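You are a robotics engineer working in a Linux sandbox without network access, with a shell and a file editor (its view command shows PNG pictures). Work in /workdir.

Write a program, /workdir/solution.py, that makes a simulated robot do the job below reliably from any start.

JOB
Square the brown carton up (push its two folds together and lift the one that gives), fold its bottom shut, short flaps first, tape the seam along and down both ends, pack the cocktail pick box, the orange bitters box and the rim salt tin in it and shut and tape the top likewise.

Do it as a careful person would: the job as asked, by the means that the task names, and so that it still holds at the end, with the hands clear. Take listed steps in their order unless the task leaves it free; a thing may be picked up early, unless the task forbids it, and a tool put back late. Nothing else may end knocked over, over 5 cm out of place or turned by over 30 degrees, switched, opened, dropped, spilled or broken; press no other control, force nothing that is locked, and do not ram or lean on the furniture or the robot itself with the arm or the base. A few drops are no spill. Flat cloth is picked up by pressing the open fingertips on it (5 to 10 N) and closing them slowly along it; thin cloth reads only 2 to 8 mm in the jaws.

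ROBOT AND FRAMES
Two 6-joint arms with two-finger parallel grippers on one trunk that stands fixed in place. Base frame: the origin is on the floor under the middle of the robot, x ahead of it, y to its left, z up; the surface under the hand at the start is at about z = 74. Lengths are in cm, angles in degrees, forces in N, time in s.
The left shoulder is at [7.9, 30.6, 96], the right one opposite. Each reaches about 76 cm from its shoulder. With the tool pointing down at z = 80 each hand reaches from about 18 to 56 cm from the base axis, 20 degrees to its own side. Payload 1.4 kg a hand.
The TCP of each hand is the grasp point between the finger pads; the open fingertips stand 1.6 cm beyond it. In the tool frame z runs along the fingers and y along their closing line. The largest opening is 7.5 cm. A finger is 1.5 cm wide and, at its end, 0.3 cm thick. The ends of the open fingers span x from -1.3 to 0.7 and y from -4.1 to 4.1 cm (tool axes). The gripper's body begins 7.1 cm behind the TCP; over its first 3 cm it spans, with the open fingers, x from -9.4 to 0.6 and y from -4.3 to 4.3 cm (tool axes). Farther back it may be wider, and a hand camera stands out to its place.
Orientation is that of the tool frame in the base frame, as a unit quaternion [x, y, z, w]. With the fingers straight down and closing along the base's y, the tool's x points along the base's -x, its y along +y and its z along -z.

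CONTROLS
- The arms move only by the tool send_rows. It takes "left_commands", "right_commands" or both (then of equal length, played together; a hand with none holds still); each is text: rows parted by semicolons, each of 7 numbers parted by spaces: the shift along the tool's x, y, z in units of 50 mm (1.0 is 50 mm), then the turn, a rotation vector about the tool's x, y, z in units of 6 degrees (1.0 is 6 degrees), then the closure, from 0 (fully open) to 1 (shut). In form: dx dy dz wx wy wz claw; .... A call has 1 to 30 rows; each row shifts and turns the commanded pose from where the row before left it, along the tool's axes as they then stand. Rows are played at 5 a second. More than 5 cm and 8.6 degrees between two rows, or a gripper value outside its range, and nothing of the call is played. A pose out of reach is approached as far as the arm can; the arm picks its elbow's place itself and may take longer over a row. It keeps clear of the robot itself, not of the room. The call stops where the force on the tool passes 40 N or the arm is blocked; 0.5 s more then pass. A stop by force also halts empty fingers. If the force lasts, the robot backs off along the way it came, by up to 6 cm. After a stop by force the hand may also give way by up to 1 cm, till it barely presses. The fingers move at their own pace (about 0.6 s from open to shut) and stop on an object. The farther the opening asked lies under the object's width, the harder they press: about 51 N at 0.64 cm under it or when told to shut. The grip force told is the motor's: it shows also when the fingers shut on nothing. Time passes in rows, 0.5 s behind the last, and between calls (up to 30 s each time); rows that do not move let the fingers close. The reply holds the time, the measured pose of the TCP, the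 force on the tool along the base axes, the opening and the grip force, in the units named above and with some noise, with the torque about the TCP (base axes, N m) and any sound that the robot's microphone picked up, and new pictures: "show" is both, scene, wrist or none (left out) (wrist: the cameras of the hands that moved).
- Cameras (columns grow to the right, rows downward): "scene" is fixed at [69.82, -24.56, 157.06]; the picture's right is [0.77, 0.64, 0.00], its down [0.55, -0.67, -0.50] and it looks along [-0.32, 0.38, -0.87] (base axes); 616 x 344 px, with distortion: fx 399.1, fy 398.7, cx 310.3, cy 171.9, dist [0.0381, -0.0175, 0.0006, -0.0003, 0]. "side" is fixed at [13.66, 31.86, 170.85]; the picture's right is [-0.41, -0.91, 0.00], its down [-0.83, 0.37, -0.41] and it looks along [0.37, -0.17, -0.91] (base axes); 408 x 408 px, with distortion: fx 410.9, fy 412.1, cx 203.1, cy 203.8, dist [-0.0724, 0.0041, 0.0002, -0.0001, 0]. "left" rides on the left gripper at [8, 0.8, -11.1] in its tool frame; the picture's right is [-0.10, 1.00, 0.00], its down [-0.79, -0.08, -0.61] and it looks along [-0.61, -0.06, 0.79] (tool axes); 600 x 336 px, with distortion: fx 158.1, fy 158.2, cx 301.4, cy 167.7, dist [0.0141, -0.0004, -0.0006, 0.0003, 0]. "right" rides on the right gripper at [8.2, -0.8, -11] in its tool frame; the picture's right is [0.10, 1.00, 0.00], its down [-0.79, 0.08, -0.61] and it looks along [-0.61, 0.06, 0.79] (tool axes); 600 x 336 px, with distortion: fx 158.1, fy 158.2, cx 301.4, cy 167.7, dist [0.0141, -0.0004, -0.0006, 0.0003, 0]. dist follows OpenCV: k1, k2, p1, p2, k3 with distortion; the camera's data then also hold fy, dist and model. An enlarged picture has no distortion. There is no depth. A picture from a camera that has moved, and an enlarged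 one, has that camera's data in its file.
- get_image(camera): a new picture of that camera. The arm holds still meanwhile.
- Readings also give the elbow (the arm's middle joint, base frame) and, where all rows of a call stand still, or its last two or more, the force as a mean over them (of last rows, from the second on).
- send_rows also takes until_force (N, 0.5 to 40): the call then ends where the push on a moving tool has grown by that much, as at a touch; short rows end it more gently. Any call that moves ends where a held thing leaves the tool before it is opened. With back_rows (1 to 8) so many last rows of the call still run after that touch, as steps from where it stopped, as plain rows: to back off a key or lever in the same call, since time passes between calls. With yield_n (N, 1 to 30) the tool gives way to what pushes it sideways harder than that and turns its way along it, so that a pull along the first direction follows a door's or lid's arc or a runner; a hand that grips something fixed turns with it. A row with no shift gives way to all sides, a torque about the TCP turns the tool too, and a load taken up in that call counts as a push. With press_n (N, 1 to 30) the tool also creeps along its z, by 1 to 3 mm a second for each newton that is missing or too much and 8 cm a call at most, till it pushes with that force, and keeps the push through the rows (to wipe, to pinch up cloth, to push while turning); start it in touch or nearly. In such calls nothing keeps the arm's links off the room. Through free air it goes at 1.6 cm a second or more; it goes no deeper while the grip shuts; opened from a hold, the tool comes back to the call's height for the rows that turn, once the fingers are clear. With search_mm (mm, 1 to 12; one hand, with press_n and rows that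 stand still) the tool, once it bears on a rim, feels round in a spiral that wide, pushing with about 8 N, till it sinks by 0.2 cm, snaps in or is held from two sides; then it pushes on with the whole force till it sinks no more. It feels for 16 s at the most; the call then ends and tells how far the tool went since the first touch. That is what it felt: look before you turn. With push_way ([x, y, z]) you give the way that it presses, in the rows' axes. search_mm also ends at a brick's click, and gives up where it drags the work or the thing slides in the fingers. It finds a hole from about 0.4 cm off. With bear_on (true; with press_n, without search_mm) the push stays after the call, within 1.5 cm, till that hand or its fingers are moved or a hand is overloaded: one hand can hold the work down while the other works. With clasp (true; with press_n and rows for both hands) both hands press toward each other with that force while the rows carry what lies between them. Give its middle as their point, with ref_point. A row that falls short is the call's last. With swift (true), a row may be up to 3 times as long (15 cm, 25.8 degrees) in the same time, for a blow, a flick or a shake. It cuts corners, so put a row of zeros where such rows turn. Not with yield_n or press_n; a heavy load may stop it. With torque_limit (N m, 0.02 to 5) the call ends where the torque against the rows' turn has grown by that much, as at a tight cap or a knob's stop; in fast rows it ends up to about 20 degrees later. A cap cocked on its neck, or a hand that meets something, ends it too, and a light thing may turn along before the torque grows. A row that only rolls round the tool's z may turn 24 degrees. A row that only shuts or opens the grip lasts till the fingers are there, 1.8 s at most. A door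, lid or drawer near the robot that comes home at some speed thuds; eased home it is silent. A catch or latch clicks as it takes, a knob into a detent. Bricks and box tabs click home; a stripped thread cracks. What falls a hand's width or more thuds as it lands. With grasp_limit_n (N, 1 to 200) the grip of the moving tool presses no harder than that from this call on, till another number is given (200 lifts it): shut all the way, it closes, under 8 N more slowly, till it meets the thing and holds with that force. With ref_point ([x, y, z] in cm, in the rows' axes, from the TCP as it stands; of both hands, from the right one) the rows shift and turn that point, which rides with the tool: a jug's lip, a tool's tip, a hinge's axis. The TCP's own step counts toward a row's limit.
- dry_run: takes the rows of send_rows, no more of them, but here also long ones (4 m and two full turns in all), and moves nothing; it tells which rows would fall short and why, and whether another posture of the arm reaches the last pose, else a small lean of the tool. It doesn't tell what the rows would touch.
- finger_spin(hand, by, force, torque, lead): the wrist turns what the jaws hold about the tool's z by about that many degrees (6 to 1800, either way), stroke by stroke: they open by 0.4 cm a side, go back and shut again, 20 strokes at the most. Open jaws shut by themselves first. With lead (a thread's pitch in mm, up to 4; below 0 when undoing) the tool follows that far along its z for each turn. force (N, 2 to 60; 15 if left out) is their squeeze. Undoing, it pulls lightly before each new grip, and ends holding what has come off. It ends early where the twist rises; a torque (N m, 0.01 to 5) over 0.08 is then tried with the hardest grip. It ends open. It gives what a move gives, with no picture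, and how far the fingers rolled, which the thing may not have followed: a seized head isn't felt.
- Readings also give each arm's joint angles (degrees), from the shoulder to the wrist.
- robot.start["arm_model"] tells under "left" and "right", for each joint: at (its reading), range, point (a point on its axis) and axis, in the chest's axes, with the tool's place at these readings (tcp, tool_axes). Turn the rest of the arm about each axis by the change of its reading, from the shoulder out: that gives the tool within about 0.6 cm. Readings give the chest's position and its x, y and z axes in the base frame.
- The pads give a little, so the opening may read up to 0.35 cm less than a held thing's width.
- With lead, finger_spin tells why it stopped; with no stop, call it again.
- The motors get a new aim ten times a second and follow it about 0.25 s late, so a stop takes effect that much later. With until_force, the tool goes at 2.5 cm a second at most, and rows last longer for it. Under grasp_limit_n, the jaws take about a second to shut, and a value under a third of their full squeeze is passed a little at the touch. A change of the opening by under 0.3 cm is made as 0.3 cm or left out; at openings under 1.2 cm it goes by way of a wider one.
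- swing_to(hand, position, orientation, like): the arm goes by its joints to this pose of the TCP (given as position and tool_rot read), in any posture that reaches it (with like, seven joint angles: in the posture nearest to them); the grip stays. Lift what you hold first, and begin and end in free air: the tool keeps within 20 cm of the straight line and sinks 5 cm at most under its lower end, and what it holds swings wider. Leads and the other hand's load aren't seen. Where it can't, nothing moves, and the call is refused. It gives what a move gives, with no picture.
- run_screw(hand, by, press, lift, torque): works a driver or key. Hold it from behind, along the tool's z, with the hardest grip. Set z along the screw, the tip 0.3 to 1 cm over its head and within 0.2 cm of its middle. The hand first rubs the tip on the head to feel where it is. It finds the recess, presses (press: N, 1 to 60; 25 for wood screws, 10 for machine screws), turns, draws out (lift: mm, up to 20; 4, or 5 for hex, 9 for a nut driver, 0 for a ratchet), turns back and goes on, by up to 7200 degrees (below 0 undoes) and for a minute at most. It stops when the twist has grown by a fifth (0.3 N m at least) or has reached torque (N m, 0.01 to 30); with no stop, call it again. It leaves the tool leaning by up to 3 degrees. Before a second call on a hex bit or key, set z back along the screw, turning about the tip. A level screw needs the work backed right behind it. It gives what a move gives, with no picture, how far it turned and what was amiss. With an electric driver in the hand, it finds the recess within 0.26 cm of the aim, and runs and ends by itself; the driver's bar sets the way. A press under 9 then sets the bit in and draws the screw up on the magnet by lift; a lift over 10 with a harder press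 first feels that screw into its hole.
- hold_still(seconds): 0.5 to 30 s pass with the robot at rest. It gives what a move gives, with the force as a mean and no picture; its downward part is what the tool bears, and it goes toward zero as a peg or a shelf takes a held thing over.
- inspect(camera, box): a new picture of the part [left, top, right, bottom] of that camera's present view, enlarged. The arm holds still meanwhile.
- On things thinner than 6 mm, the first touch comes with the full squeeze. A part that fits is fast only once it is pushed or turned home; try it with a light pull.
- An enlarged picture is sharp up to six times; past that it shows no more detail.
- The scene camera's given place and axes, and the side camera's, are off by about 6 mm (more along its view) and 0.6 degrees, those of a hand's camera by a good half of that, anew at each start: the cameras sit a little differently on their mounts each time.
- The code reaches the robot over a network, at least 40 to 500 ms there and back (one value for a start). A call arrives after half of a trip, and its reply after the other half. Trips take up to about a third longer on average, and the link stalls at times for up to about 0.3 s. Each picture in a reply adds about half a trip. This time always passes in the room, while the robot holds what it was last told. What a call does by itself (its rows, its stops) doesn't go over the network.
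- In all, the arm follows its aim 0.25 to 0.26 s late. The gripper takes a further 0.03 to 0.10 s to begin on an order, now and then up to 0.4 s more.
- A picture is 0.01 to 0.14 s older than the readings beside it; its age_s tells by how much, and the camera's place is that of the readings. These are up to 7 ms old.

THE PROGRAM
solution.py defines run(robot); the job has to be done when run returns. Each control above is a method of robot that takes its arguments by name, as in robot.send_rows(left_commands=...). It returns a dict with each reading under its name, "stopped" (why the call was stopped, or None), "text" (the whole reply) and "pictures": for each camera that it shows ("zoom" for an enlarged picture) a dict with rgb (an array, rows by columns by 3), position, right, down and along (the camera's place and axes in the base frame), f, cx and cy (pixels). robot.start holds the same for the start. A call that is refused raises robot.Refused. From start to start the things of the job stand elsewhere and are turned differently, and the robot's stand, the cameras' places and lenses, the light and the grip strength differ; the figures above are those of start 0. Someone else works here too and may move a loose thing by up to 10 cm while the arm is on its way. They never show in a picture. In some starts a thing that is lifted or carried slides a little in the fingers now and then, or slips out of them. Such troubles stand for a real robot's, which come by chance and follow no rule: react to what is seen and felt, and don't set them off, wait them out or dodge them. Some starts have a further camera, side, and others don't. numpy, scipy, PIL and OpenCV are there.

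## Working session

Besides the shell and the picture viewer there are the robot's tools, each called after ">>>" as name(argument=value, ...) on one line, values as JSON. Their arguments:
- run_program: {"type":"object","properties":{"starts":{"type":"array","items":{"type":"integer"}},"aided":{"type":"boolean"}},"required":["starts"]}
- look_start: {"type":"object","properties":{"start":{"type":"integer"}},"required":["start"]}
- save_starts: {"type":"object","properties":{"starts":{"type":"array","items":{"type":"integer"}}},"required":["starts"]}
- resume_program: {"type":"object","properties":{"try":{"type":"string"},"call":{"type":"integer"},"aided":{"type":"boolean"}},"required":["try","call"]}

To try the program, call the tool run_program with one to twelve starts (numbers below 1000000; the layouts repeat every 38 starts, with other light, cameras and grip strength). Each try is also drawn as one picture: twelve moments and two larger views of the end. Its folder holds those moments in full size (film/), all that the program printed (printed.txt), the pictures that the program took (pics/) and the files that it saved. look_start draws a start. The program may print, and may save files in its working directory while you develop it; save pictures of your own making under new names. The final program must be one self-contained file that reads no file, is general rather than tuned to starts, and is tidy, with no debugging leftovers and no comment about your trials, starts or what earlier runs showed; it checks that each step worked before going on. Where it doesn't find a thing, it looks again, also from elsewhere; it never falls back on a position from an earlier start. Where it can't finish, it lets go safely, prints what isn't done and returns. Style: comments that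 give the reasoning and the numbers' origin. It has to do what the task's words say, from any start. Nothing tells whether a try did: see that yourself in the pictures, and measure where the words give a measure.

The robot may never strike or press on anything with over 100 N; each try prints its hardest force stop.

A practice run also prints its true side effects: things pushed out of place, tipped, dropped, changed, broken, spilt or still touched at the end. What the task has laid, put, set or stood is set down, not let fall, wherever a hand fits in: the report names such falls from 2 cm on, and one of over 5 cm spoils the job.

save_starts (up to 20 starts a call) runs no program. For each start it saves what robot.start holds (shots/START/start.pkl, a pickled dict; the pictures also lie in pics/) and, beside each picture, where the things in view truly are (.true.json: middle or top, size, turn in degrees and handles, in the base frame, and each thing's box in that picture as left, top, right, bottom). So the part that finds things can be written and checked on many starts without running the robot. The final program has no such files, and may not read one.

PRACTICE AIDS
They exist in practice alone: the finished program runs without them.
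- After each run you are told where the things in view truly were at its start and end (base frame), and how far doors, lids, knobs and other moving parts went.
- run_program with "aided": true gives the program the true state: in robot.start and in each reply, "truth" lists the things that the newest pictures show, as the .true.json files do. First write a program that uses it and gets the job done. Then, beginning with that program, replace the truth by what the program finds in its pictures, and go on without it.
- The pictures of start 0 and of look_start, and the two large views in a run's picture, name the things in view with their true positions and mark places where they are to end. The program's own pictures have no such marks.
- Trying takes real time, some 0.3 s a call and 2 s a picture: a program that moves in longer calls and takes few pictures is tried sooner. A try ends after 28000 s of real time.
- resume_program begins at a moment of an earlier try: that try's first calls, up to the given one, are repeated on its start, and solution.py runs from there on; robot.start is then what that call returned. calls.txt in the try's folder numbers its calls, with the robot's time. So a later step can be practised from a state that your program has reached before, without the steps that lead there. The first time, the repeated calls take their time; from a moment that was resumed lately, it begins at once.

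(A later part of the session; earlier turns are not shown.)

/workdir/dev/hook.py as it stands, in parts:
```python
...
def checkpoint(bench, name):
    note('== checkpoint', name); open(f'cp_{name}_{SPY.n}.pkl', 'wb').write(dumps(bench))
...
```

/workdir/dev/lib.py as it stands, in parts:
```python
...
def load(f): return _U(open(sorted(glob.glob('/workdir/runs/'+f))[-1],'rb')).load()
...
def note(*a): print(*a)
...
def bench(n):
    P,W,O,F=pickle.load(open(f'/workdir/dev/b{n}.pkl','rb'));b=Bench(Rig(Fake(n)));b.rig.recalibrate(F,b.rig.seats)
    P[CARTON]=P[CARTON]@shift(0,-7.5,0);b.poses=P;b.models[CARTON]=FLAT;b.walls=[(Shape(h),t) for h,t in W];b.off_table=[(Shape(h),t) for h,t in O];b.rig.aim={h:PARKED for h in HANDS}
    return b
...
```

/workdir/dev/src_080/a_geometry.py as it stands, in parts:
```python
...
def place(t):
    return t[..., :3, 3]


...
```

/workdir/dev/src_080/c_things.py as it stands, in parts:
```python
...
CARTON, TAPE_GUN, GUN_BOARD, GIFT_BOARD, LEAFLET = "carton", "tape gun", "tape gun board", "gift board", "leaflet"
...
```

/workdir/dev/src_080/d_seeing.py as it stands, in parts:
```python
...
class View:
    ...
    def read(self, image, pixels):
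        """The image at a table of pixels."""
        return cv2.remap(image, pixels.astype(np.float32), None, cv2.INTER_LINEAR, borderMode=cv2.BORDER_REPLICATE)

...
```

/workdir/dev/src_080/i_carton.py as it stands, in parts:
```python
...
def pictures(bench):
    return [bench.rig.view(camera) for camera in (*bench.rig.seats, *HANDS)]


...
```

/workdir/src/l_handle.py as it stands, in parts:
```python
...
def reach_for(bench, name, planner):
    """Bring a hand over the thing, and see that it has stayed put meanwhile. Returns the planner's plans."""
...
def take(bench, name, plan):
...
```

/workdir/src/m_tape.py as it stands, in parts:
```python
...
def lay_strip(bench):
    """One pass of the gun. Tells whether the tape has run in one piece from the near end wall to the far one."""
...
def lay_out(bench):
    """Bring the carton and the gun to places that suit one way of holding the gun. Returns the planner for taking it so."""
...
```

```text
truly, parts that move: brown carton left bottom flap turns from 90 (shut) to 0 (open) degrees: 0 at the start, 0 to 155 on the way, 89.7 at the end; brown carton front bottom flap turns from 90 (shut) to 0 (open) degrees: 0 at the start, -7.7 to 90.4 on the way, 90 at the end; brown carton left wall turns from 90 (shut) to 0 (open) degrees: 2 at the start, 2 to 135 on the way, 87.4 at the end; brown carton back bottom flap turns from 90 (shut) to 0 (open) degrees: 0 at the start, 0 to 90.4 on the way, 90 at the end; brown carton right bottom flap turns from 90 (shut) to 0 (open) degrees: -0 at the start, -0 to 153.2 on the way, 89.7 at the end; brown carton left top flap turns from 90 (shut) to 0 (open) degrees: 0 at the start, 0 to 117.5 on the way, 90 at the end; brown carton back wall turns from 90 (shut) to 0 (open) degrees: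 178 at the start, 45 to 178 on the way, 92.6 at the end; brown carton front top flap turns from 90 (shut) to 0 (open) degrees: 0 at the start, 0 to 90.5 on the way, 90.3 at the end

start 713311: the program ran to its end; ended at 1600 s after 692 calls; force stops 0; side effects: none; picture: runs/082_start713311/film.png
truly, at the start (base frame, cm): brown carton middle [34.8, -2.7, 74.2], turned -90.0 degrees; cocktail pick box middle [41.3, 26.2, 76.0], turned -94.0 degrees; brown carton inside top [30.3, -2.7, 81.8], turned -90.0 degrees; orange bitters box middle [50.3, 25.6, 76.9], turned -94.0 degrees; rim salt tin middle [32.0, 26.8, 76.8], turned -94.0 degrees; gift board middle [40.8, 26.2, 74.4], turned -94.0 degrees; red tape gun middle [37.4, -43.9, 77.8], turned 0.0 degrees; brown carton back wall middle [34.8, -17.7, 75.1], turned to 178.0 degrees (shut 90.0, open 0.0); brown carton back bottom flap middle [25.9, -17.7, 75.1], turned to 0.0 degrees (shut 90.0, open 0.0); tape gun board middle [37.8, -44.2, 74.4], turned -90.0 degrees; brown carton back top flap middle [43.7, -17.7, 75.1], turned to 0.0 degrees (shut 90.0, open 0.0); brown carton left wall middle [34.8, 0.3, 74.8], turned to 2.0 degrees (shut 90.0, open 0.0); brown carton left bottom flap middle [26.3, 0.3, 74.8], turned to 0.0 degrees (shut 90.0, open 0.0); brown carton left top flap middle [43.3, 0.3, 74.8], turned to 0.0 degrees (shut 90.0, open 0.0); brown carton front bottom flap middle [25.9, -2.7, 74.2], turned to 0.0 degrees (shut 90.0, open 0.0); brown carton front top flap middle [43.7, -2.7, 74.2], turned to 0.0 degrees (shut 90.0, open 0.0)
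truly, at the end (base frame, cm): brown carton middle [51.7, -1.7, 79.2], turned -83.0 degrees; brown carton left top flap middle [43.5, 3.9, 83.9], turned to 90.0 degrees (shut 90.0, open 0.0); brown carton back top flap middle [40.3, -3.7, 84.3], turned to 90.3 degrees (shut 90.0, open 0.0); brown carton left wall middle [42.9, 7.7, 79.2], turned to 87.5 degrees (shut 90.0, open 0.0); brown carton back wall middle [36.5, -4.1, 79.2], turned to 92.5 degrees (shut 90.0, open 0.0); brown carton front top flap middle [47.9, -2.1, 84.3], turned to 90.3 degrees (shut 90.0, open 0.0); brown carton right top flap middle [44.8, -9.7, 83.9], turned to 90.0 degrees (shut 90.0, open 0.0); brown carton right wall middle [45.4, -13.5, 79.2], turned to 87.5 degrees (shut 90.0, open 0.0); gift board middle [40.8, 26.2, 74.4], turned -94.0 degrees; red tape gun middle [37.3, -43.8, 77.8], turned 0.0 degrees; tape gun board middle [37.8, -44.2, 74.4], turned -90.0 degrees
truly, parts that move: brown carton back wall turns from 90 (shut) to 0 (open) degrees: 178 at the start, 45 to 178 on the way, 92.5 at the end; brown carton back bottom flap turns from 90 (shut) to 0 (open) degrees: 0 at the start, 0 to 90.4 on the way, 90 at the end; brown carton back top flap turns from 90 (shut) to 0 (open) degrees: 0 at the start, -4 to 90.3 on the way, 90.3 at the end; brown carton left wall turns from 90 (shut) to 0 (open) degrees: 2 at the start, 2 to 135 on the way, 87.5 at the end; brown carton left bottom flap turns from 90 (shut) to 0 (open) degrees: 0 at the start, 0 to 154.6 on the way, 89.7 at the end; brown carton left top flap turns from 90 (shut) to 0 (open) degrees: 0 at the start, 0 to 117.6 on the way, 90 at the end; brown carton front bottom flap turns from 90 (shut) to 0 (open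) degrees: 0 at the start, 0 to 90.4 on the way, 90 at the end; brown carton front top flap turns from 90 (shut) to 0 (open) degrees: 0 at the start, -0.2 to 90.5 on the way, 90.3 at the end

start 780826: the program ran to its end; ended at 1516 s after 729 calls; force stops 0; side effects: none; picture: runs/082_start780826/film.png
truly, at the start (base frame, cm): brown carton middle [37.1, 4.4, 74.2], turned -74.0 degrees; cocktail pick box middle [53.5, 39.4, 76.0], turned 143.0 degrees; brown carton inside top [32.8, 3.2, 81.8], turned -74.0 degrees; orange bitters box middle [48.2, 32.1, 76.9], turned 143.0 degrees; rim salt tin middle [59.1, 46.9, 76.8], turned 143.0 degrees; brown carton left bottom flap middle [28.1, 5.0, 74.8], turned to 0.0 degrees (shut 90.0, open 0.0); brown carton front bottom flap middle [28.5, 2.0, 74.2], turned to 0.0 degrees (shut 90.0, open 0.0); brown carton left wall middle [36.3, 7.3, 74.8], turned to 2.0 degrees (shut 90.0, open 0.0); brown carton back bottom flap middle [32.7, -12.5, 75.1], turned to 0.0 degrees (shut 90.0, open 0.0); brown carton back wall middle [41.2, -10.0, 75.1], turned to 178.0 degrees (shut 90.0, open 0.0); brown carton left top flap middle [44.4, 9.6, 74.8], turned to 0.0 degrees (shut 90.0, open 0.0); brown carton right bottom flap middle [33.9, -15.3, 74.4], turned to -0.0 degrees (shut 90.0, open 0.0); brown carton front top flap middle [45.6, 6.8, 74.2], turned to 0.0 degrees (shut 90.0, open 0.0); brown carton right wall middle [42.0, -12.9, 74.4], turned to 2.0 degrees (shut 90.0, open 0.0); brown carton back top flap middle [49.7, -7.6, 75.1], turned to 0.0 degrees (shut 90.0, open 0.0); gift board middle [53.8, 39.8, 74.4], turned 143.0 degrees
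truly, at the end (base frame, cm): brown carton middle [47.5, 9.4, 79.2], turned -32.0 degrees; brown carton left top flap middle [38.0, 6.5, 83.9], turned to 90.0 degrees (shut 90.0, open 0.0); brown carton left wall middle [34.6, 8.3, 79.2], turned to 87.6 degrees (shut 90.0, open 0.0); brown carton front top flap middle [45.5, 6.2, 84.3], turned to 90.3 degrees (shut 90.0, open 0.0); brown carton back top flap middle [42.0, -0.7, 84.3], turned to 90.2 degrees (shut 90.0, open 0.0); brown carton back wall middle [40.0, -4.0, 79.2], turned to 92.4 degrees (shut 90.0, open 0.0); brown carton right top flap middle [49.5, -1.0, 83.9], turned to 90.0 degrees (shut 90.0, open 0.0); brown carton right wall middle [52.8, -2.9, 79.2], turned to 87.6 degrees (shut 90.0, open 0.0); brown carton right bottom flap middle [49.5, -1.0, 74.5], turned to 89.7 degrees (shut 90.0, open 0.0); red tape gun middle [45.8, -35.1, 77.8], turned 10.0 degrees; tape gun board middle [46.0, -35.3, 74.4], turned -80.0 degrees
truly, parts that move: brown carton left bottom flap turns from 90 (shut) to 0 (open) degrees: 0 at the start, 0 to 153 on the way, 89.7 at the end; brown carton front bottom flap turns from 90 (shut) to 0 (open) degrees: 0 at the start, -34.3 to 90.4 on the way, 90 at the end; brown carton left wall turns from 90 (shut) to 0 (open) degrees: 2 at the start, 2 to 135 on the way, 87.6 at the end; brown carton back bottom flap turns from 90 (shut) to 0 (open) degrees: 0 at the start, -12.1 to 90.4 on the way, 90 at the end; brown carton back wall turns from 90 (shut) to 0 (open) degrees: 178 at the start, 45 to 178 on the way, 92.4 at the end; brown carton left top flap turns from 90 (shut) to 0 (open) degrees: 0 at the start, -1.5 to 117.8 on the way, 90 at the end; brown carton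 right bottom flap turns from 90 (shut) to 0 (open) degrees: -0 at the start, -0 to 153 on the way, 89.7 at the end; brown carton front top flap turns from 90 (shut) to 0 (open) degrees: 0 at the start, -0.9 to 90.4 on the way, 90.3 at the end
```

```bash
cd /workdir/dev; ./S 082 170 4
```

```text
082_start105592: s0@0 s1@80 s2@160 s3@323 s4@408 s5@437  860s cpu 44
117 BLOCKED stopped in row 18 (left hand): the force on the tool passed its limit at 40 N (the readings are from after the stop); the commanded pose is now the measured o
445 MISHAP Trouble('the hands cannot get at the carton to carry it') begin:1464 < carry:1544 < position:1592 < position:2575 < lower_in:2419 < put_in:2451
451 position -1 0.20 False
451 fetch cocktail pick box -1 0.20 False
082_start173109: s0@0 s1@66 s2@100 s3@433 s4@521 s5@565 s6@627 s7@672 s8@699 s9@799 s10@947  2044s cpu 109
221 MISHAP Trouble('the carton does not look as it should') look:1374 < begin:1467 < carry:1544 < position:1592 < position:2575 < fold_down:1927 < <genexpr>:1947 < fold_p
307 MISHAP Blocked('row 22 (row 22: the arm would meet the other arm; short by 0.9 cm and 3.0 degrees)') drive:807 < move:788 < go:1012 < ready:1076 < begin:1466 < fold_d
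881 [False, True] [-1.2  0.4  0.1]
965 DONE 2067s
082_start240640: s0@0 s1@63 s2@96 s3@241 s4@327 s5@357 s6@417 s7@466 s8@492 s9@606 s10@671  1551s cpu 83
126 BLOCKED stopped in row 2 (left hand): the force on the tool passed its limit at 40 N (the readings are from after the stop); the commanded pose is now the measured on
689 DONE 1577s
082_start308167: s0@0 s1@64 s2@147 s3@447 s4@585 s5@614 s6@655 s7@679 s8@722 s9@837 s10@902  2128s cpu 101
411 BLOCKED the left hand is held back |C y None t None W - b - - - - t - - - -
419 MISHAP Trouble('a flap does not stay folded') fold_shut:1959
920 DONE 2153s
082_start375702: s0@0 s1@66 s2@117 s3@282 s4@411 s5@454 s6@495 s7@563 s8@589 s9@690 s10@792  1775s cpu 91
505 MISHAP Blocked('stopped in row 5 (left hand): the held thing left the tool; the commanded pose is now the measured one') drive:807 < move:788 < take:2068 < transfer:2
810 DONE 1802s
082_start38050: s0@0 s1@65 s2@117 s3@265  547s cpu 27
280 fetch tape gun -1 0.20 False
280 fetch tape gun -1 0.20 False
294 fetch tape gun -1 0.20 False
294 MISHAP Trouble('there is no room for taping') lay_out:2344 < tape_seam:2350
082_start443231: s0@0 s1@63 s2@95 s3@231  459s cpu 24
294 [False, False] [-0.5  0.   0.2]
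332 [False, False] [-5.4  0.2  0.9]
366 [False, False] [-4.5 -0.1  0.7]
380 MISHAP Trouble('the tape does not stick') tape_seam:2358
082_start510723: s0@0 s1@67 s2@191 s3@323 s4@413 s5@456 s6@502 s7@565 s8@591 s9@708 s10@775  1660s cpu 79
513 MISHAP Blocked('stopped in row 7 (right hand): the held thing left the tool; the commanded pose is now the measured one') drive:807 < move:788 < go:1012 < set_down:20
793 DONE 1687s
082_start578262: s0@0 s1@64 s2@116 s3@285 s4@387 s5@433 s6@477 s7@506 s8@531 s9@631 s10@1141  2915s cpu 363
702 MISHAP Blocked('stopped in row 21 (left hand): the force on the tool passed its limit at 42 N (the readings are from after the stop); the commanded pose is now the me
903 [False, True] [-0.8  0.2  0.4]
1159 DONE 2942s
082_start645779: s0@0 s1@65 s2@100 s3@288 s4@389 s5@435 s6@478 s7@502 s8@528 s9@630 s10@697  1506s cpu 74
258 BLOCKED the right hand is held back |C y None t None W - b - - - - t - - - -
715 DONE 1533s
082_start713311: s0@0 s1@65 s2@97 s3@288 s4@378 s5@407 s6@449 s7@472 s8@498 s9@598 s10@668  1669s cpu 85
222 BLOCKED the right hand is held back |C y None t None W - b - - - - t - - - -
686 DONE 1698s
082_start780826: s0@0 s1@65 s2@97 s3@290 s4@378 s5@423 s6@487 s7@510 s8@535 s9@637 s10@706  1647s cpu 76
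134 MISHAP Trouble('the carton does not look as it should') look:1374 < fold_down:1939 < <genexpr>:1947 < fold_pair:1947 < fold_shut:1956
724 DONE 1671s
```

```bash
cd /workdir/dev; cat > U <<'E'
#!/bin/bash
# U run from to: compact unaided log
/workdir/dev/G $1 400 | awk -v a=$2 -v b=$3 '$1+0>=a && $1+0<=b' | sed -E 's/ *\|C.*//; s/\[\] *//; s/\.\]/]/g; s/[(),]//g' | grep -v "follow\|heard rip$\|heard rip rip\|^[0-9]* *$\|mend\|look \[[0-9. ]\{1,4\}\] \[[-0. 123]*\]" | cut -c1-${4:-130}
E
chmod +x U; ./U 082_start780826 97 200; echo; ./U 082_start173109 100 330; echo; ./U 082_start240640 96 135
```

```text
97 look [2.1 7.5 7.5 7.5 3.4 2. 2.3 1.6] [-1.7 6.3] 91.00 
97 == s2 fold its bottom shut 189s cpu 13
97 carry it 1.00 
112 look [ 8.9 0.8 0.8 1.1 0.7 0.9 0.4 -0.5] [-1. 0.4] 66.91 
112 fold it 1.00 
134 look [ 2.4 2.7 2.5 3.1 1.6 1.1 1.4 3.1 2.2 1.8 1.5 3. 1.9 1.3 1. -0.1 -1.2 -1.2 -1.2 -0.4 -0.2 -1.2 -1.2 0.5 -1.2 -1.2 0.2 -1.
134 MISHAP Trouble'the carton does not look as it should' look:1374 < fold_down:1939 < <genexpr>:1947 < fold_pair:1947 < fold_shut
140 look [7.7] [-1.7 -2.2] 67.88 
140 fold it 1.00 
162 look [3.2 3.3 3.7 6.6 2.7 6.6 1.3 6.5 7.1 6.6] [-0.5 -3.6] 66.35 [55.8] 
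162 fold it 1.00 
184 look [6.4 6.6 6. 6.3 6.6 6.2] [-1.1 -3.8] 78.89 [49.2] 
184 fold it 0.66 

100 look [1.5 8.4 8.4 8.4 2.8 5.3 4.7 2.8] [-2.6 6.2] 91.15 
100 == s2 fold its bottom shut 178s cpu 14
100 carry it 1.00 
115 look [9.1 1. 0.8 1.1 0.3 0.4 0.4 0.5] [2.8 1.8] 70.08 
115 fold it 1.00 
137 look [5.6 7.1 5.6 7.7 7.7 7.7] [ 1.2 -2.4] 63.80 [6.9] 
137 fold it 1.00 
159 look [ 2. 2.4 1.9 3.4 2.2 0. 1.9 4. 0.5 1.8 2. 3.4 1.5 2.7 2.2 0.1 -0. 0.8 0.6 -1.2 0.3 -1.2 0.4 0.8 -1.2 -0. -0.1 -0. 0.5 0. 
159 position -1 1 [44. 9] -169 -169
159 carry it 1.00 
166 look [7.7] [ 0.5 -0.4] 65.03 
174 look [8.1 1.8] [ 0.3 -0.9] 79.97 
174 fold it 0.97 
197 look [7.7 8.2 7.7 7.8 8.1 7.7] [ 1.6 -0.6] 87.52 [33.4] 
197 position -1 0.69 [47. 6] -91 179
197 carry it 1.00 
213 look [7.4 1.3] [ 0.1 -0.1] 85.71 
213 position -1 0.69 [47. 6] -91 -134
213 carry it 1.00 
221 look [ 0.8 2.9 0.9 2.9 0.9 -1.2 -1.2 0. -1.2 -1.2 -1.2 -0.2 -0.5 0. -1.2 -0.3 -0.1 -1.2 -0.3 -1.2 -0.2] [-18.6 -18.1] 88.64 
221 MISHAP Trouble'the carton does not look as it should' look:1374 < begin:1467 < carry:1544 < position:1592 < position:2575 < fo
227 look [7.4] [1.6 1.5] 87.63 
227 fold it 0.69 
255 look [8.2 8.7 8.3 8.1 8.7 8.3] [-0.5 -0.5] 87.04 [98.3] 
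255 position -1 0.70 [47. 6] -82 -142
255 carry it 0.60 
274 look [7. 1.5] [ 0.5 -0. ] 87.71 
274 fold it 0.69 
303 look [7.5 8. 7.5 7.6 8. 7.5] [-0.3 0.9] 87.73 [98.6] 
303 fold it 1.00 
307 MISHAP Blocked'row 22 row 22: the arm would meet the other arm; short by 0.9 cm and 3.0 degrees' drive:807 < move:788 < go:101
314 fold it 0.69 

96 look [1.9 7.3 3.6 7.3 3.6 4.2 0.8 1.4] [-2.1 6.9] 91.67 
96 == s2 fold its bottom shut 189s cpu 15
96 carry it 1.00 
110 look [9.1 0.9 0.9 0.9 0.6 0.3 0.5 0.8] [2.5 1.3] 64.98 
110 fold it 1.00 
126 BLOCKED stopped in row 2 left hand: the force on the tool passed its limit at 40 N the readings are from after the stop; the c
135 look [6.6 6. 7. 6.5 5.2 7. ] [-3.2 -2.3] 75.68 [26.7] 
135 fold it 0.72 
```

```bash
cd /workdir/dev && ./U 082_start443231 231 480 100; ./R 082_start443231 end 288 296;  echo; ./U 082_start105592 408 452 100
```

```text
231 look [7.5 7.8 7.5 7.5 7.9 7.5] [-1.3 -0.1] 88.52 [54.7] 
231 == s3 tape the bottom 459s cpu 24
231 position -1 0.79 [41. 9] 160 100
231 carry it 0.60 
238 look [5.3 5.3 1.6 1.8 2.3 1. 1. 1.1 0.2 1.2 0.7 0.7 0. 1.3 1.6 0.7 0.4 1.7 0.4 0.7 0.1] [-0.9 -0
239 carry it 0.60 
245 look [ 5.1 5.1 1.6 1.4 2.5 0.9 1. 0.1 1.1 1.4 0.1 0.4 1.3 1.4 -1.2 -1.2 0.6 1.7 0.6 0.4 0.4] [-0
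254 look [ 5.9 -0.5] [-0.1 0.2] 87.88 
254 fetch tape gun -1 1 [0. 0. 0] -59.99
254 take tape gun 1.00 right
260 locate tape gun 0.74 1 
273 locate tape gun 0.66 1 
273 take tape gun 1.00 right
279 locate tape gun 0.75 1 
283 tape it 0.56 
294 [False False] [-0.5 0. 0.2]
308 look [2. 1.6 7.5 7.6 1.7 1.8] [ 0.9 -3.3] 87.61 
308 tape ratio 1.01 scene side left right
308 take tape gun 1.00 right
313 locate tape gun 0.70 1 
313 take tape gun 1.00 right
318 locate tape gun 0.65 1 
322 tape it 0.99 
332 [False False] [-5.4 0.2 0.9]
346 look [7.5 7.1] [-0.2 -2.5] 87.93 
346 tape ratio 1.00 scene side left right
346 take tape gun 1.00 right
351 locate tape gun 0.74 1 
355 tape it 0.63 
366 [False False] [-4.5 -0.1 0.7]
380 look [7.2 6.8] [-0.7 -2.2] 88.01 
380 tape ratio 0.99 scene side left right
380 MISHAP Trouble'the tape does not stick' tape_seam:2358
386 position -1 0.99 [41. 0] 163 -177
386 carry it 1.00 
401 look [6.8 3.5] [-0. 0.1] 87.58 
401 take tape gun 1.00 right
408 locate tape gun 0.71 1 
412 tape it 0.99 
419 look [5.9] [-0.1 -0.5] 88.31 
423 [False False] [-0.8 0.1 0.2]
427 MISHAP Blocked'stopped in row 12 right hand: the arm was blocked; the commanded pose is now the 
429 heard thud
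436 locate tape gun 0.15 3 
446 locate tape gun 0.15 3 
454 locate tape gun 0.13 3 
461 MISHAP Trouble'the tape gun is lost from sight' locate:1995 < empty_hands:2108
466 look [ 0. 4.7 1.8 2.1 1.4 0.7 1.1 1.5 -1.2 1.5 1.4 -1.2 -0.4 1.1 0.4 -0.2 1.6 0.1 1.6 1. 0.4] [ 
466 position -1 1 [44. 6] 171 171
466 carry it 1.00 
473 look [ 0. 1.6 2.2 0. 1.3 0.6 -1.2 0.5 -1.2 0.7 0.4 0.3 -1.2 0.6 -1.2 0.9 -1.2 0.3 0.3 0.1 0.2] [
473 MISHAP Trouble'the carton does not look as it should' look:1374 < begin:1467 < carry:1544 < posi
473 GAVE UP tape the bottom the carton does not look as it should
291 [ -7.1 -18.7  -5.2] lean 16 [ 4  2 -4] L [  7.8 -22.5  -0.9] [ 0  0 18] gun  None C 
292 [ -3.1 -19.4  -3.7] lean 18 [-3  0 -5] L [  7.8 -22.5  -0.9] [ 0  0 18] gun  None C 
293 [ -3.1 -19.3  -0.5] lean 18 [-3  0 -5] L [  7.8 -22.5  -0.9] [ 0  0 18] gun  None C 
294 [  1.5 -20.6   1. ] lean 15 [-4 -1  6] L [  7.8 -22.5  -0.9] [ 0  0 18] gun  None C 
295 [ -2.4 -20.6  -0.5] lean 25 [ 4  0 11] L [  7.8 -22.5  -0.9] [ 0  0 17] gun  None C 
296 [ -3.5 -20.5  -0.5] lean 25 [ 4  1 10] L [  7.8 -22.5  -0.9] [ 0  0 17] gun  None C 

408 look [7.7 6. ] [-0.1 -0.3] 89.13 
408 tape ratio 2.07 scene side left right
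408 tape ratio 2.08 scene side left right
408 tape ratio 1.82 scene
408 tape ratio 1.80 side left
408 == s4 turn it over 813s cpu 42
408 carry it 1.00 
423 look [7.9 2. ] [ 0.3 -0.2] 89.87 
423 carry it 1.00 
437 look [2.4 5.2 5.8 4.1 3.9 4.1] [-1.6 -1.1] 91.31 
437 == s5 pack the cocktail pick box 860s cpu 44
437 position 0.22 0.65 [ 35. -33] -63 -63
437 carry it 1.00 
444 look [5.5 5.5 3.5 3.5 4.3 6.5 6.4 3.6 4.2] [-2.5 -1.2] 90.12 
445 MISHAP Trouble'the hands cannot get at the carton to carry it' begin:1464 < carry:1544 < positio
451 position -1 0.20 False
451 fetch cocktail pick box -1 0.20 False
451 MISHAP Trouble'the hands cannot get at the cocktail pick box' reach_for:2042 < lower_in:2428 < p
```

View /workdir/runs/082_start443231/film.png

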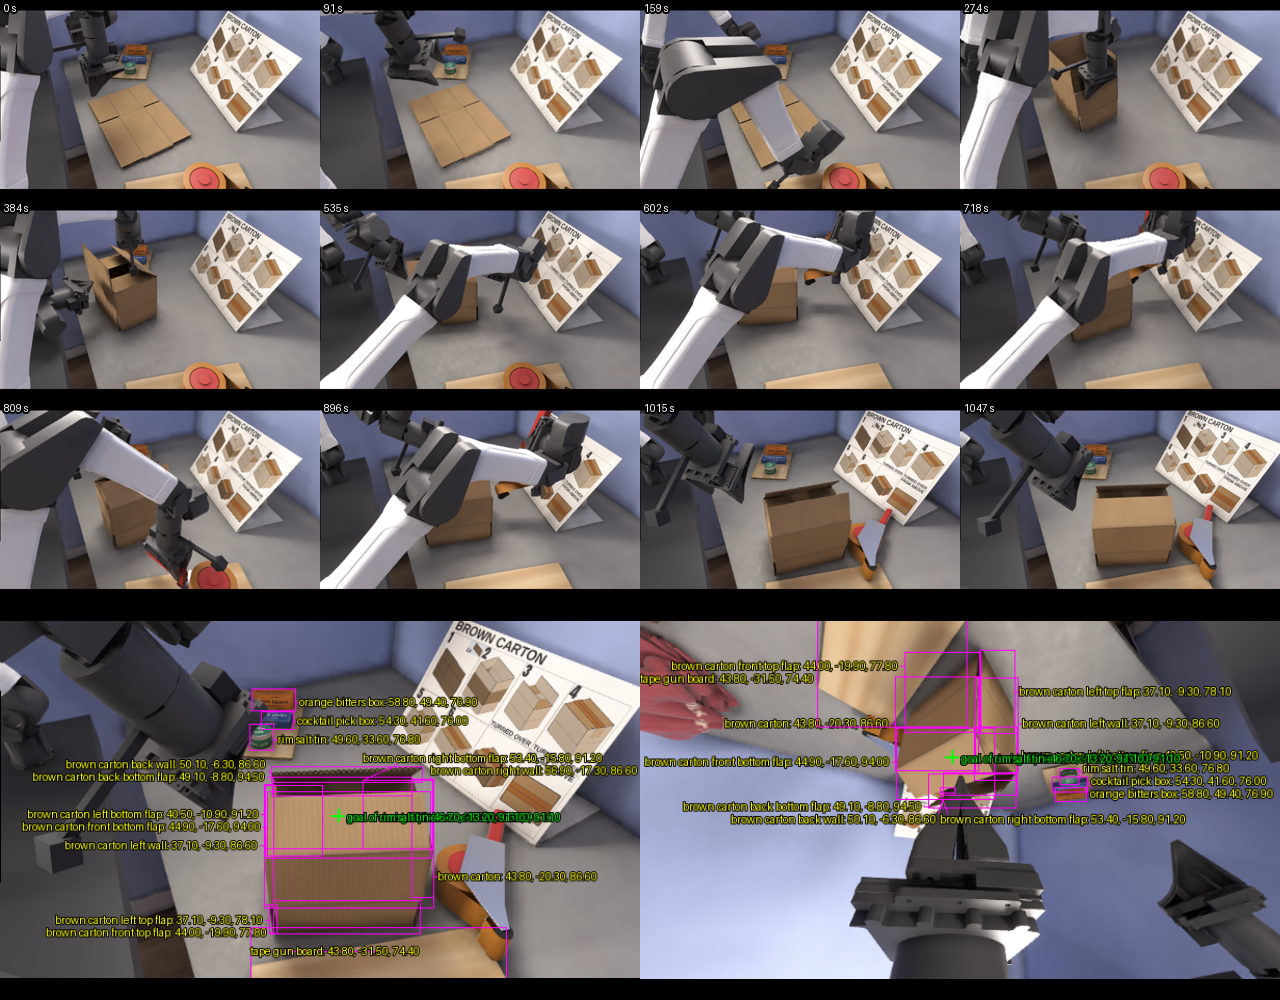

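```bash
cd /workdir/dev && ls ../runs/082_start443231/cp_at* | tail -8 | xargs -n1 basename | tr '\n' ' '; ./R 082_start443231 at308 280 300; ./R 082_start443231 at308 323 336; cat V; ./V 082_start443231 287-290,325-328 28 1
```

```text
cp_at169_169.pkl cp_at192_192.pkl cp_at231_231.pkl cp_at308_308.pkl cp_at346_346.pkl cp_at386_386.pkl cp_at466_466.pkl cp_at95_95.pkl 280 [-5.2 51.9 -9.2] lean -90 [2 0 0] L [13.8 -6.5 -2.3] [-2  0  0] gun  None C 
281 [ -5.2  51.9 -14. ] lean -90 [0 0 1] L [13.8 -6.5 -2.3] [-1  0  0] gun  None C 
282 [ -5.1  51.9 -14. ] lean -90 [0 0 3] L [13.8 -6.5 -2.3] [-1  0  0] gun  None C 
283 [-5.1 52.1 -9.1] lean -91 [ 0  0 -6] L [13.8 -6.5 -2.3] [-1  1  0] gun  None C 
284 [-5.1 52.1 -9.1] lean -91 [ 0  0 -4] L [ 1.3 -3.3  6.8] [0 0 0] gun  None C 
285 [-12.9   0.9  -5.1] lean 15 [ 4  1 -5] L [ 1.3 -3.3  6.7] [0 0 0] gun  None C 
286 [-12.9   0.9  -5.1] lean 15 [ 5  1 -4] L [ 1.3 -3.3  6.8] [0 0 1] gun  None C 
291 [-13.    0.8  -5.2] lean 15 [ 4  1 -4] L [ 1.5 -4.1 -0.9] [ 0  0 18] gun  None C 
292 [-9.1 -0.2 -3.7] lean 17 [-3  0 -5] L [ 1.5 -4.1 -0.9] [ 0  0 18] gun  None C 
293 [-9.1 -0.1 -0.5] lean 17 [-3  0 -5] L [ 1.5 -4.1 -0.9] [ 0  0 18] gun  None C 
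294 [-4.6 -1.7  1. ] lean 14 [-4 -1  6] L [ 1.5 -4.1 -0.9] [ 0  0 18] gun  None C 
295 [-8.4 -1.4 -0.5] lean 24 [ 4  0 11] L [ 1.5 -4.1 -0.9] [ 0  0 17] gun  None C 
296 [-9.5 -1.2 -0.5] lean 24 [ 4  1 10] L [ 1.5 -4.1 -0.9] [ 0  0 17] gun  None C 
297 [-9.7 -1.2 -0.5] lean 24 [ 3  2 10] L [ 1.1 -3.2  6.8] [ 0  0 -1] gun  None C 
298 [-5.3 52.  -9.1] lean -90 [-1  0 -4] L [ 1.  -3.2  6.9] [0 0 0] gun  None C 
299 [ -5.8  52.6 -12.6] lean -98 [ 0 -1  1] L [ 1.  -3.2  6.9] [0 0 0] gun  None C 
300 [ -5.9  52.6 -12.9] lean -98 [ 0 -1  3] L [ 1.  -3.2  6.9] [0 0 0] gun  None C 
323 [-6.6 52.5 -9.1] lean -91 [ 0  0 -5] L [ 0.1 -0.   6.9] [0 0 1] gun  None C 
324 [-14.7   0.   -5.1] lean 8 [ 5  2 -4] L [ 0.1 -0.   6.9] [0 0 1] gun  None C 
329 [-14.8   0.   -5.2] lean 8 [ 5  2 -4] L [ 0.9 -2.  -0.8] [ 9 -1 27] gun  None C 
330 [-11.7   0.2  -3.9] lean 8 [-4  0 -6] L [ 1.  -2.1 -0.8] [ 8  0 27] gun  None C 
331 [-11.9   0.2  -0.6] lean 7 [-7  0 -4] L [ 1.  -2.1 -0.8] [ 8 -1 26] gun  None C 
332 [-10.9  -0.1   0.3] lean -2 [-8 -1  0] L [ 0.9 -2.3 -0.8] [ 7 -1 26] gun  None C 
333 [-11.6   0.1  -3.4] lean 8 [-1  0 -3] L [ 1.  -2.5 -0.9] [ 6 -1 26] gun  None C 
334 [-15.    0.   -4.9] lean 7 [ 5  2 -4] L [ 1.  -2.5 -0.9] [ 5 -1 24] gun  None C 
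335 [-15.    0.   -4.9] lean 7 [ 5  1 -4] L [0.1 0.3 6.6] [ 0  0 -2] gun  None C 
336 [-6.6 52.5 -9.1] lean -90 [ 1  0 -4] L [0.1 0.3 6.6] [ 0  0 -1] gun  None C 
#!/usr/bin/env python3
"""V run from to [half]: crops round the carton of the views taken in those calls"""
import sys;sys.path.insert(0,'/workdir/dev')
from lib import *
V=load(sys.argv[1]+'/views.pkl');R=[tuple(map(int,a.split('-'))) for a in sys.argv[2].split(',')];V=[v for v in V if any(r[0]<=v.call<=r[-1] for r in R)];ims=[];P=None
for v in V:
    v.rgb=cv2.imdecode(v.rgb,1).astype(np.float32);W=[t['centre'] for k,t in v.truth.items() if 'wall' in k or k=='brown carton']
    if W: P=np.mean(W,0)
    fixed=v.camera in('scene','side')
    if not fixed and len(sys.argv)<5: continue
    im=crop(v,P,float(sys.argv[3]),400) if fixed else cv2.resize(np.uint8(v.rgb[:,132:468]),(400,400));cv2.putText(im,'%d %s'%(v.call,v.camera),(3,15),0,.5,(255,255,0),1);ims.append(im)
save('p.png',grid(ims,min(len(ims),4)))Traceback (most recent call last):
  File "/workdir/dev/./V", line 11, in <module>
    im=crop(v,P,float(sys.argv[3]),400) if fixed else cv2.resize(np.uint8(v.rgb[:,132:468]),(400,400));cv2.putText(im,'%d %s'%(v.call,v.camera),(3,15),0,.5,(255,255,0),1);ims.append(im)
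       ~~~~^^^^^^^^^^^^^^^^^^^^^^^^^^^^
  File "/workdir/dev/lib.py", line 40, in crop
    u=v.project(P);r=half*v.focus[0]/dot(P-place(v.eye),v.eye[:3,2]);k=size/2/r
  File "/workdir/src/d_seeing.py", line 38, in project
    local = (points - place(eye)) @ eye[:3, :3]
             ~~~~~~~^~~~~~~~~~~~
TypeError: unsupported operand type(s) for -: 'NoneType' and 'float'
```

View /workdir/view/p.png

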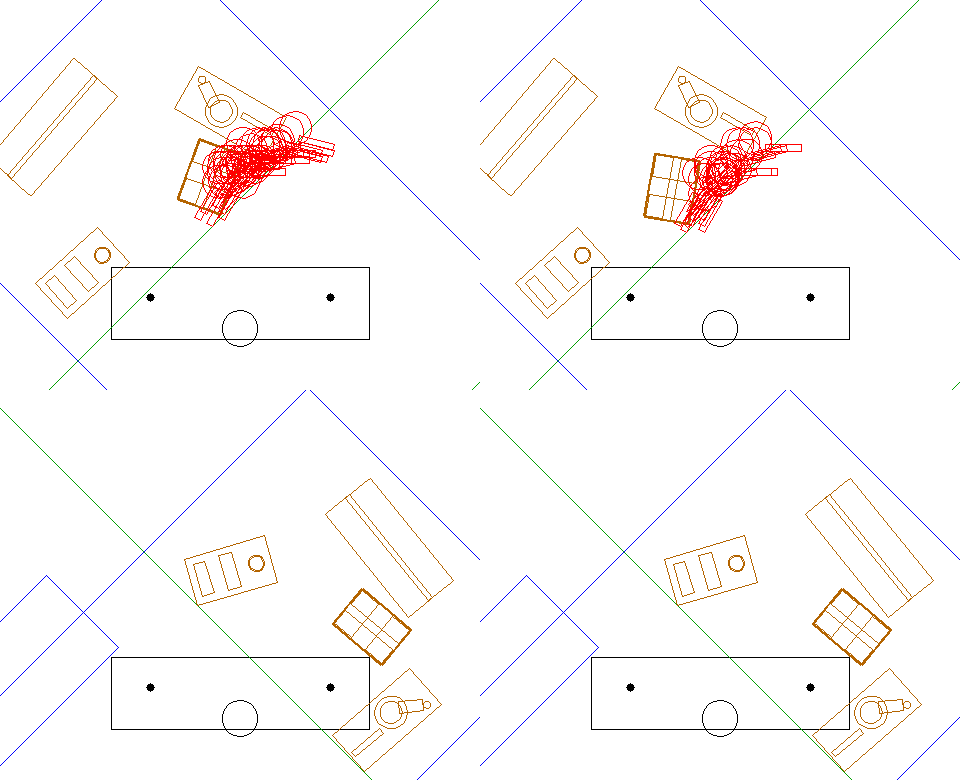

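```bash
cd /workdir/dev && python3 - <<'E'
s=open('V').read()
s=s.replace("ims=[];P=None","ims=[];P=place(load(sys.argv[1]+'/'+min(glob.glob('/workdir/runs/'+sys.argv[1]+'/cp_*'),key=lambda f:(int(f[:-4].split('_')[-1])-R[0][0])%9999).split('/')[-1]).poses[CARTON])")
open('V','w').write(s)
E
./V 082_start443231 287-290,325-328 28 1
```

```text
(no output)
```

View /workdir/view/p.png

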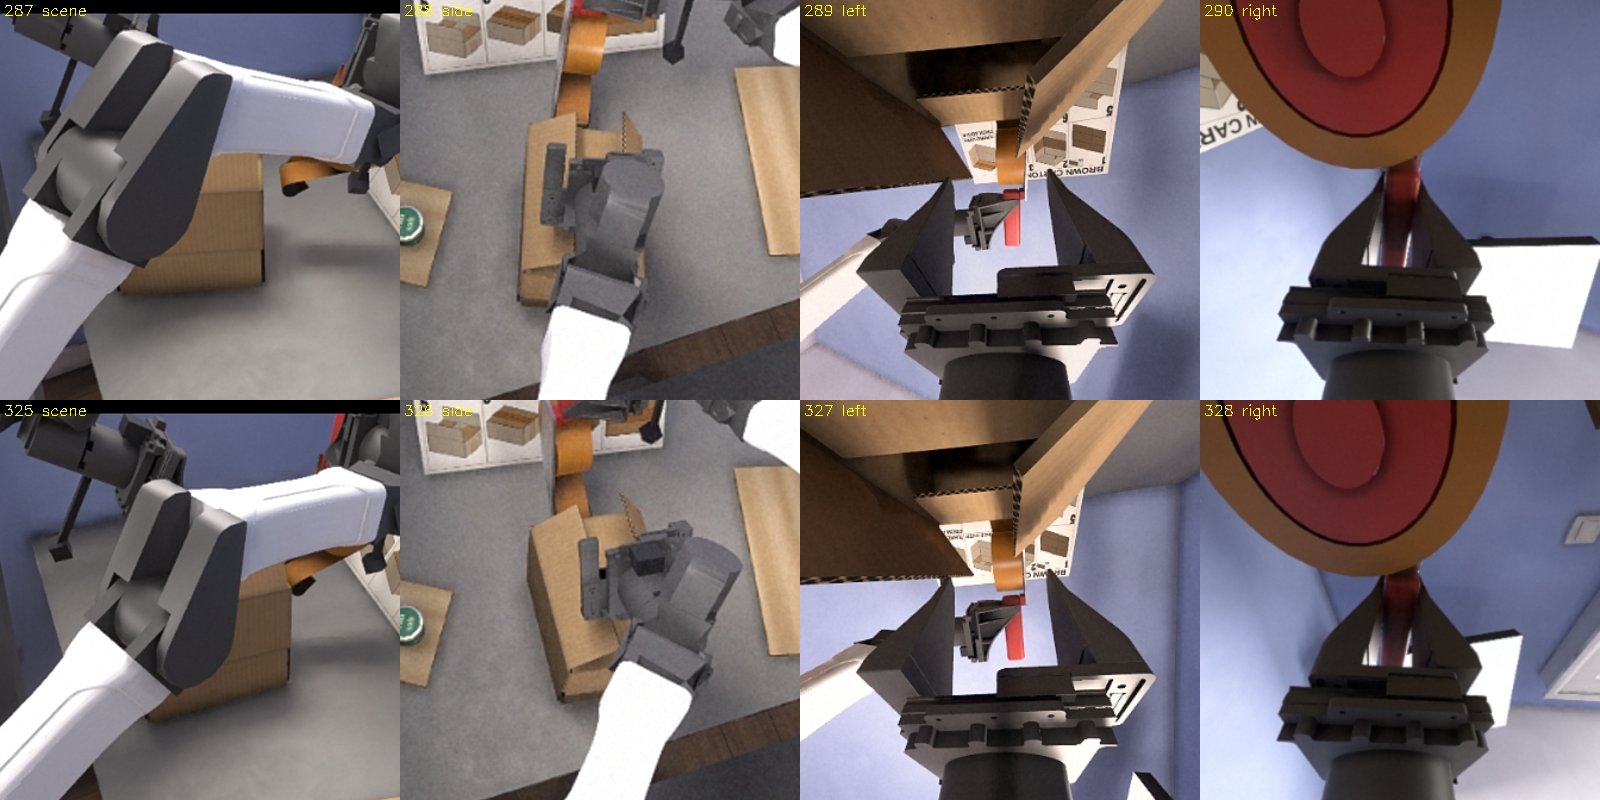

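```bash
cd /workdir/dev && cat > one_tape.py <<'E'
_rolled = rolled
def rolled(bench, plans, part):
    if len(plans) == 2: pictures(bench)
    return _rolled(bench, plans, part)
def main(bench):
    bench.rig.reply = SPY.start
    rest, = reach_for(bench, TAPE_GUN, lay_out(bench))
    take(bench, TAPE_GUN, rest)
    checkpoint(bench,'gun')
    laid = lay_strip(bench)
    note(laid)
E
./B one_tape.py 082_start443231 at231
```

```text
/workdir/runs/082_start443231/cp_at231_231.pkl
```

>>> resume_program(try="082_start443231", call=231, aided=true)

```text
start 443231: the program ran to its end; ended at 634 s after 74 calls; force stops 0; side effects: tape gun is still touched; picture: runs/083_start443231/film.png
truly, at the start (base frame, cm): brown carton middle [40.3, 11.5, 74.2], turned -85.0 degrees; cocktail pick box middle [54.3, 41.6, 76.0], turned -30.0 degrees; brown carton inside top [35.8, 11.1, 81.8], turned -85.0 degrees; orange bitters box middle [58.8, 49.4, 76.9], turned -30.0 degrees; rim salt tin middle [49.6, 33.6, 76.8], turned -30.0 degrees; brown carton back bottom flap middle [32.7, -4.2, 75.1], turned to 0.0 degrees (shut 90.0, open 0.0); brown carton front bottom flap middle [31.4, 10.7, 74.2], turned to 0.0 degrees (shut 90.0, open 0.0); brown carton right bottom flap middle [33.3, -7.2, 74.4], turned to -0.0 degrees (shut 90.0, open 0.0); brown carton left bottom flap middle [31.5, 13.8, 74.8], turned to 0.0 degrees (shut 90.0, open 0.0); brown carton back wall middle [41.5, -3.5, 75.1], turned to 178.0 degrees (shut 90.0, open 0.0); brown carton right wall middle [41.8, -6.5, 74.4], turned to 2.0 degrees (shut 90.0, open 0.0); brown carton left wall middle [40.0, 14.5, 74.8], turned to 2.0 degrees (shut 90.0, open 0.0); brown carton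 back top flap middle [50.4, -2.7, 75.1], turned to 0.0 degrees (shut 90.0, open 0.0); brown carton right top flap middle [50.3, -5.7, 74.4], turned to -0.0 degrees (shut 90.0, open 0.0); brown carton front top flap middle [49.1, 12.2, 74.2], turned to 0.0 degrees (shut 90.0, open 0.0); brown carton left top flap middle [48.5, 15.2, 74.8], turned to 0.0 degrees (shut 90.0, open 0.0)
truly, at the end (base frame, cm): brown carton middle [37.5, 0.9, 86.9], turned -15.0 degrees; cocktail pick box middle [54.3, 41.6, 76.0], turned -30.0 degrees; orange bitters box middle [58.8, 49.4, 76.9], turned -30.0 degrees; rim salt tin middle [49.6, 33.6, 76.8], turned -30.0 degrees; red tape gun middle [61.4, 3.2, 102.5], turned 150.0 degrees; brown carton back bottom flap middle [41.3, 11.9, 91.9], turned to 90.4 degrees (shut 90.0, open 0.0); brown carton front bottom flap middle [38.3, 2.7, 95.3], turned to 30.2 degrees (shut 90.0, open 0.0); brown carton left bottom flap middle [33.3, 9.9, 91.7], turned to 91.7 degrees (shut 90.0, open 0.0); brown carton right bottom flap middle [46.7, 6.6, 91.1], turned to 94.2 degrees (shut 90.0, open 0.0); brown carton back wall middle [42.2, 15.6, 86.9], turned to 92.5 degrees (shut 90.0, open 0.0); brown carton left wall middle [29.6, 11.1, 87.2], turned to 87.5 degrees (shut 90.0, open 0.0); brown carton right wall middle [50.2, 5.5, 86.6], turned to 87.5 degrees (shut 90.0, open 0.0); brown carton back top flap middle [41.9, 15.5, 78.0], turned to 2.2 degrees (shut 90.0, open 0.0); brown carton left top flap middle [29.4, 11.2, 78.7], turned to -0.0 degrees (shut 90.0, open 0.0); brown carton front top flap middle [37.3, 1.0, 78.0], turned to -0.2 degrees (shut 90.0, open 0.0); brown carton right top flap middle [50.0, 5.5, 78.1], turned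 to 0.0 degrees (shut 90.0, open 0.0)
truly, parts that move: brown carton back bottom flap turns from 90 (shut) to 0 (open) degrees: 0 at the start, 0 to 90.4 on the way, 90.4 at the end; brown carton front bottom flap turns from 90 (shut) to 0 (open) degrees: 0 at the start, 0 to 46.5 on the way, 30.2 at the end; brown carton right bottom flap turns from 90 (shut) to 0 (open) degrees: -0 at the start, -0 to 154.5 on the way, 94.2 at the end; brown carton left bottom flap turns from 90 (shut) to 0 (open) degrees: 0 at the start, 0 to 151.9 on the way, 91.7 at the end; brown carton back wall turns from 90 (shut) to 0 (open) degrees: 178 at the start, 45 to 178 on the way, 92.5 at the end; brown carton right wall turns from 90 (shut) to 0 (open) degrees: 2 at the start, 2 to 135 on the way, 87.5 at the end; brown carton left wall turns from 90 (shut) to 0 (open) degrees: 2 at the start, 2 to 135 on the way, 87.5 at the end; brown carton back top flap turns from 90 (shut) to 0 (open) degrees: 0 at the start, -1.2 to 7.2 on the way, 2.2 at the end
```

```bash
cd /workdir/dev && r=$(ls ../runs | tail -1); ./L $r 150 | grep -v follow | tail -14; ./R $r end 283 330
```

```text
246 |C 28.3 8.3 86.7 y -82.0 t 90 W 87 b 92 92 28 53 t 0 0 1 0
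248 |C 37.8 2.7 87.7 y -21.0 t 88 W 87 b 92 92 28 53 t 0 0 1 0
254 look [5.9 0.8] [-0.1 0.2] 88.01 [] err [ 0.2 -0.6 0.1] 0.8 |C 37.8 2.8 86.6 y -20.0 t 90 W 87 b 92 92 28 53 t 0 0 0 -
254 fetch tape gun -1 1 (([0., 0., 0.]), (-59.99))
254 take tape gun 1.00 right
260 locate tape gun 0.71 1 err [ 0. -0.9 0. ] 0.7
273 locate tape gun 0.71 1 err [-0.2 -1.1 0. ] 0.4
273 take tape gun 1.00 right
279 locate tape gun 0.78 1 err [-0.1 -1.1 0. ] 0.5
283 == checkpoint gun
283 tape it 0.53 ['left', 'right']
290 look [6.2] [-0. -0.2] 87.75 [] err [ 0.2 -0.7 0.1] 0.9 |C 37.8 2.7 86.6 y -20.0 t 90 W 87 b 92 92 28 53 t 0 - 0 0
302 [False, False] [-0.5 -0. 0.2]
305 False
283 [-21.2  51.4  -8.9] lean -91 [ 0  0 -4] L [13.1  0.1 -2.2] [-1  0  0] gun [ 0.3 -1.4 -0.4] 1 C 37.8 2.8 86.6 
284 [-21.3  51.4  -8.9] lean -91 [ 0  0 -5] L [ 0.2 -0.   6.7] [0 0 0] gun [ 0.3 -1.4 -0.4] 1 C 37.8 2.8 86.6 
285 [-14.8  -0.   -5.3] lean 16 [ 3  2 -4] L [ 0.2 -0.   6.7] [0 0 1] gun [ 0.  -1.4 -0.1] 94 C 37.8 2.8 86.6 
286 [-14.8  -0.   -5.3] lean 16 [ 3  2 -4] L [0.1 0.  6.7] [1 0 0] gun [ 0.  -1.4 -0.1] 94 C 37.8 2.7 86.6 
291 [-15.   -0.2  -5.1] lean 15 [ 4  2 -3] L [ 0.6 -0.8 -0.9] [ 0  0 18] gun [ 0.1 -1.4 -0.1] 94 C 37.2 0.9 86.6 
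292 [-10.8   0.2  -3.8] lean 18 [-3  0 -6] L [ 0.6 -0.8 -0.9] [ 0  0 17] gun [-0.2 -1.2 -0.2] 93 C 37.2 0.9 86.6 
297 [-10.7   0.2  -0.6] lean 18 [-3  0 -6] L [ 0.6 -0.8 -0.9] [ 0  0 18] gun [-0.3 -1.3 -0.2] 93 C 37.2 0.9 86.6 
302 [-5.9 -0.2  1. ] lean 15 [-3 -2  5] L [ 0.6 -0.8 -0.9] [ 0  0 18] gun [-0.2 -1.2  0.2] 94 C 37.2 0.9 86.6 
303 [-9.1 -0.9 -0.5] lean 26 [ 2  2 11] L [ 0.6 -0.8 -0.9] [ 0  0 17] gun [ 0.8 -1.3  0.6] 94 C 37.2 1.1 86.6 
304 [-10.9  -1.1  -0.5] lean 26 [ 4  2 10] L [ 0.6 -0.8 -0.9] [ 0  0 18] gun [ 0.8 -1.3  0.6] 94 C 37.2 1.1 86.6 
305 [-11.3  -1.1  -0.5] lean 25 [ 2  2 11] L [-0.1  0.   6.8] [-1  0 -1] gun [ 0.7 -1.3  0.6] 94 C 37.5 0.9 86.9 
```

```bash
cd /workdir/dev && ./G 082_start443231 200 | awk '$1+0>=169 && $1+0<=231' | sed -E 's/ *\|C.*//' | cut -c1-110;  ./V 082_start443231 189-192,208-211 20 1
```

```text
169 look [7.6 8.3 7.8 7.7 8.3 7.8] [-0.1 1.1] 87.38 [93.6] 
169 fold it 1.00 
176 look [6.8] [0.1 0.1] 87.36 [] 
178 follow 2 [0.2 0. ] [0.4 0. ]
179 follow 3 [0.2 0.5] [0.2 0.8]
180 follow 4 [0.2 0.8] [0.4 0.7]
181 follow 5 [0.1 1.1] [0.9 1. ]
182 follow 6 [0.1 1.3] [0.2 1.8]
183 follow 7 [0. 1.4] [0.5 1.7]
184 follow 8 [0. 1.5] [0.4 1.9]
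185 follow 9 [0. 1.5] [0.7 1.9]
186 follow 10 [0.1 1.6] [0.8 3. ]
187
192 look [6.6 7.8 6.6 6.6 7.8 6.6] [-0.2 -0.2] 86.71 [53.] 
192 position -1 0.82 (([38., 9.]), 110, 100)
192 carry it 1.00 
200 look [8.1] [-0.1 0.1] 87.02 [] 
201
203
209 look [7.8 7.3] [0.1 0.2] 87.53 [] 
209 fold it 0.53 
215 look [7.8] [ 0.1 -0.1] 87.14 [] 
217 follow 2 [0.4 0. ] [0.4 0. ]
218 follow 3 [0.3 0.7] [0.2 0.8]
219 follow 4 [0.3 1.4] [0.9 1.3]
220 follow 5 [0.8 1.8] [1.3 1. ]
221 follow 6 [1.1 2.9] [1.8 3.4]
222 follow 7 [1.5 4.6] [2. 6.9]
223 follow 8 [0.8 7.1] [ 3.9 11. ]
224 follow 9 [1.2 5.5] [1.6 4. ]
225 follow 10 [0.7 3.4] [1.1 2.5]
226
231 look [7.5 7.8 7.5 7.5 7.9 7.5] [-1.3 -0.1] 88.52 [54.7] 
231 == s3 tape the bottom 459s cpu 24
231 position -1 0.79 (([41., 9.]), 160, 100)
231 carry it 0.60 
```

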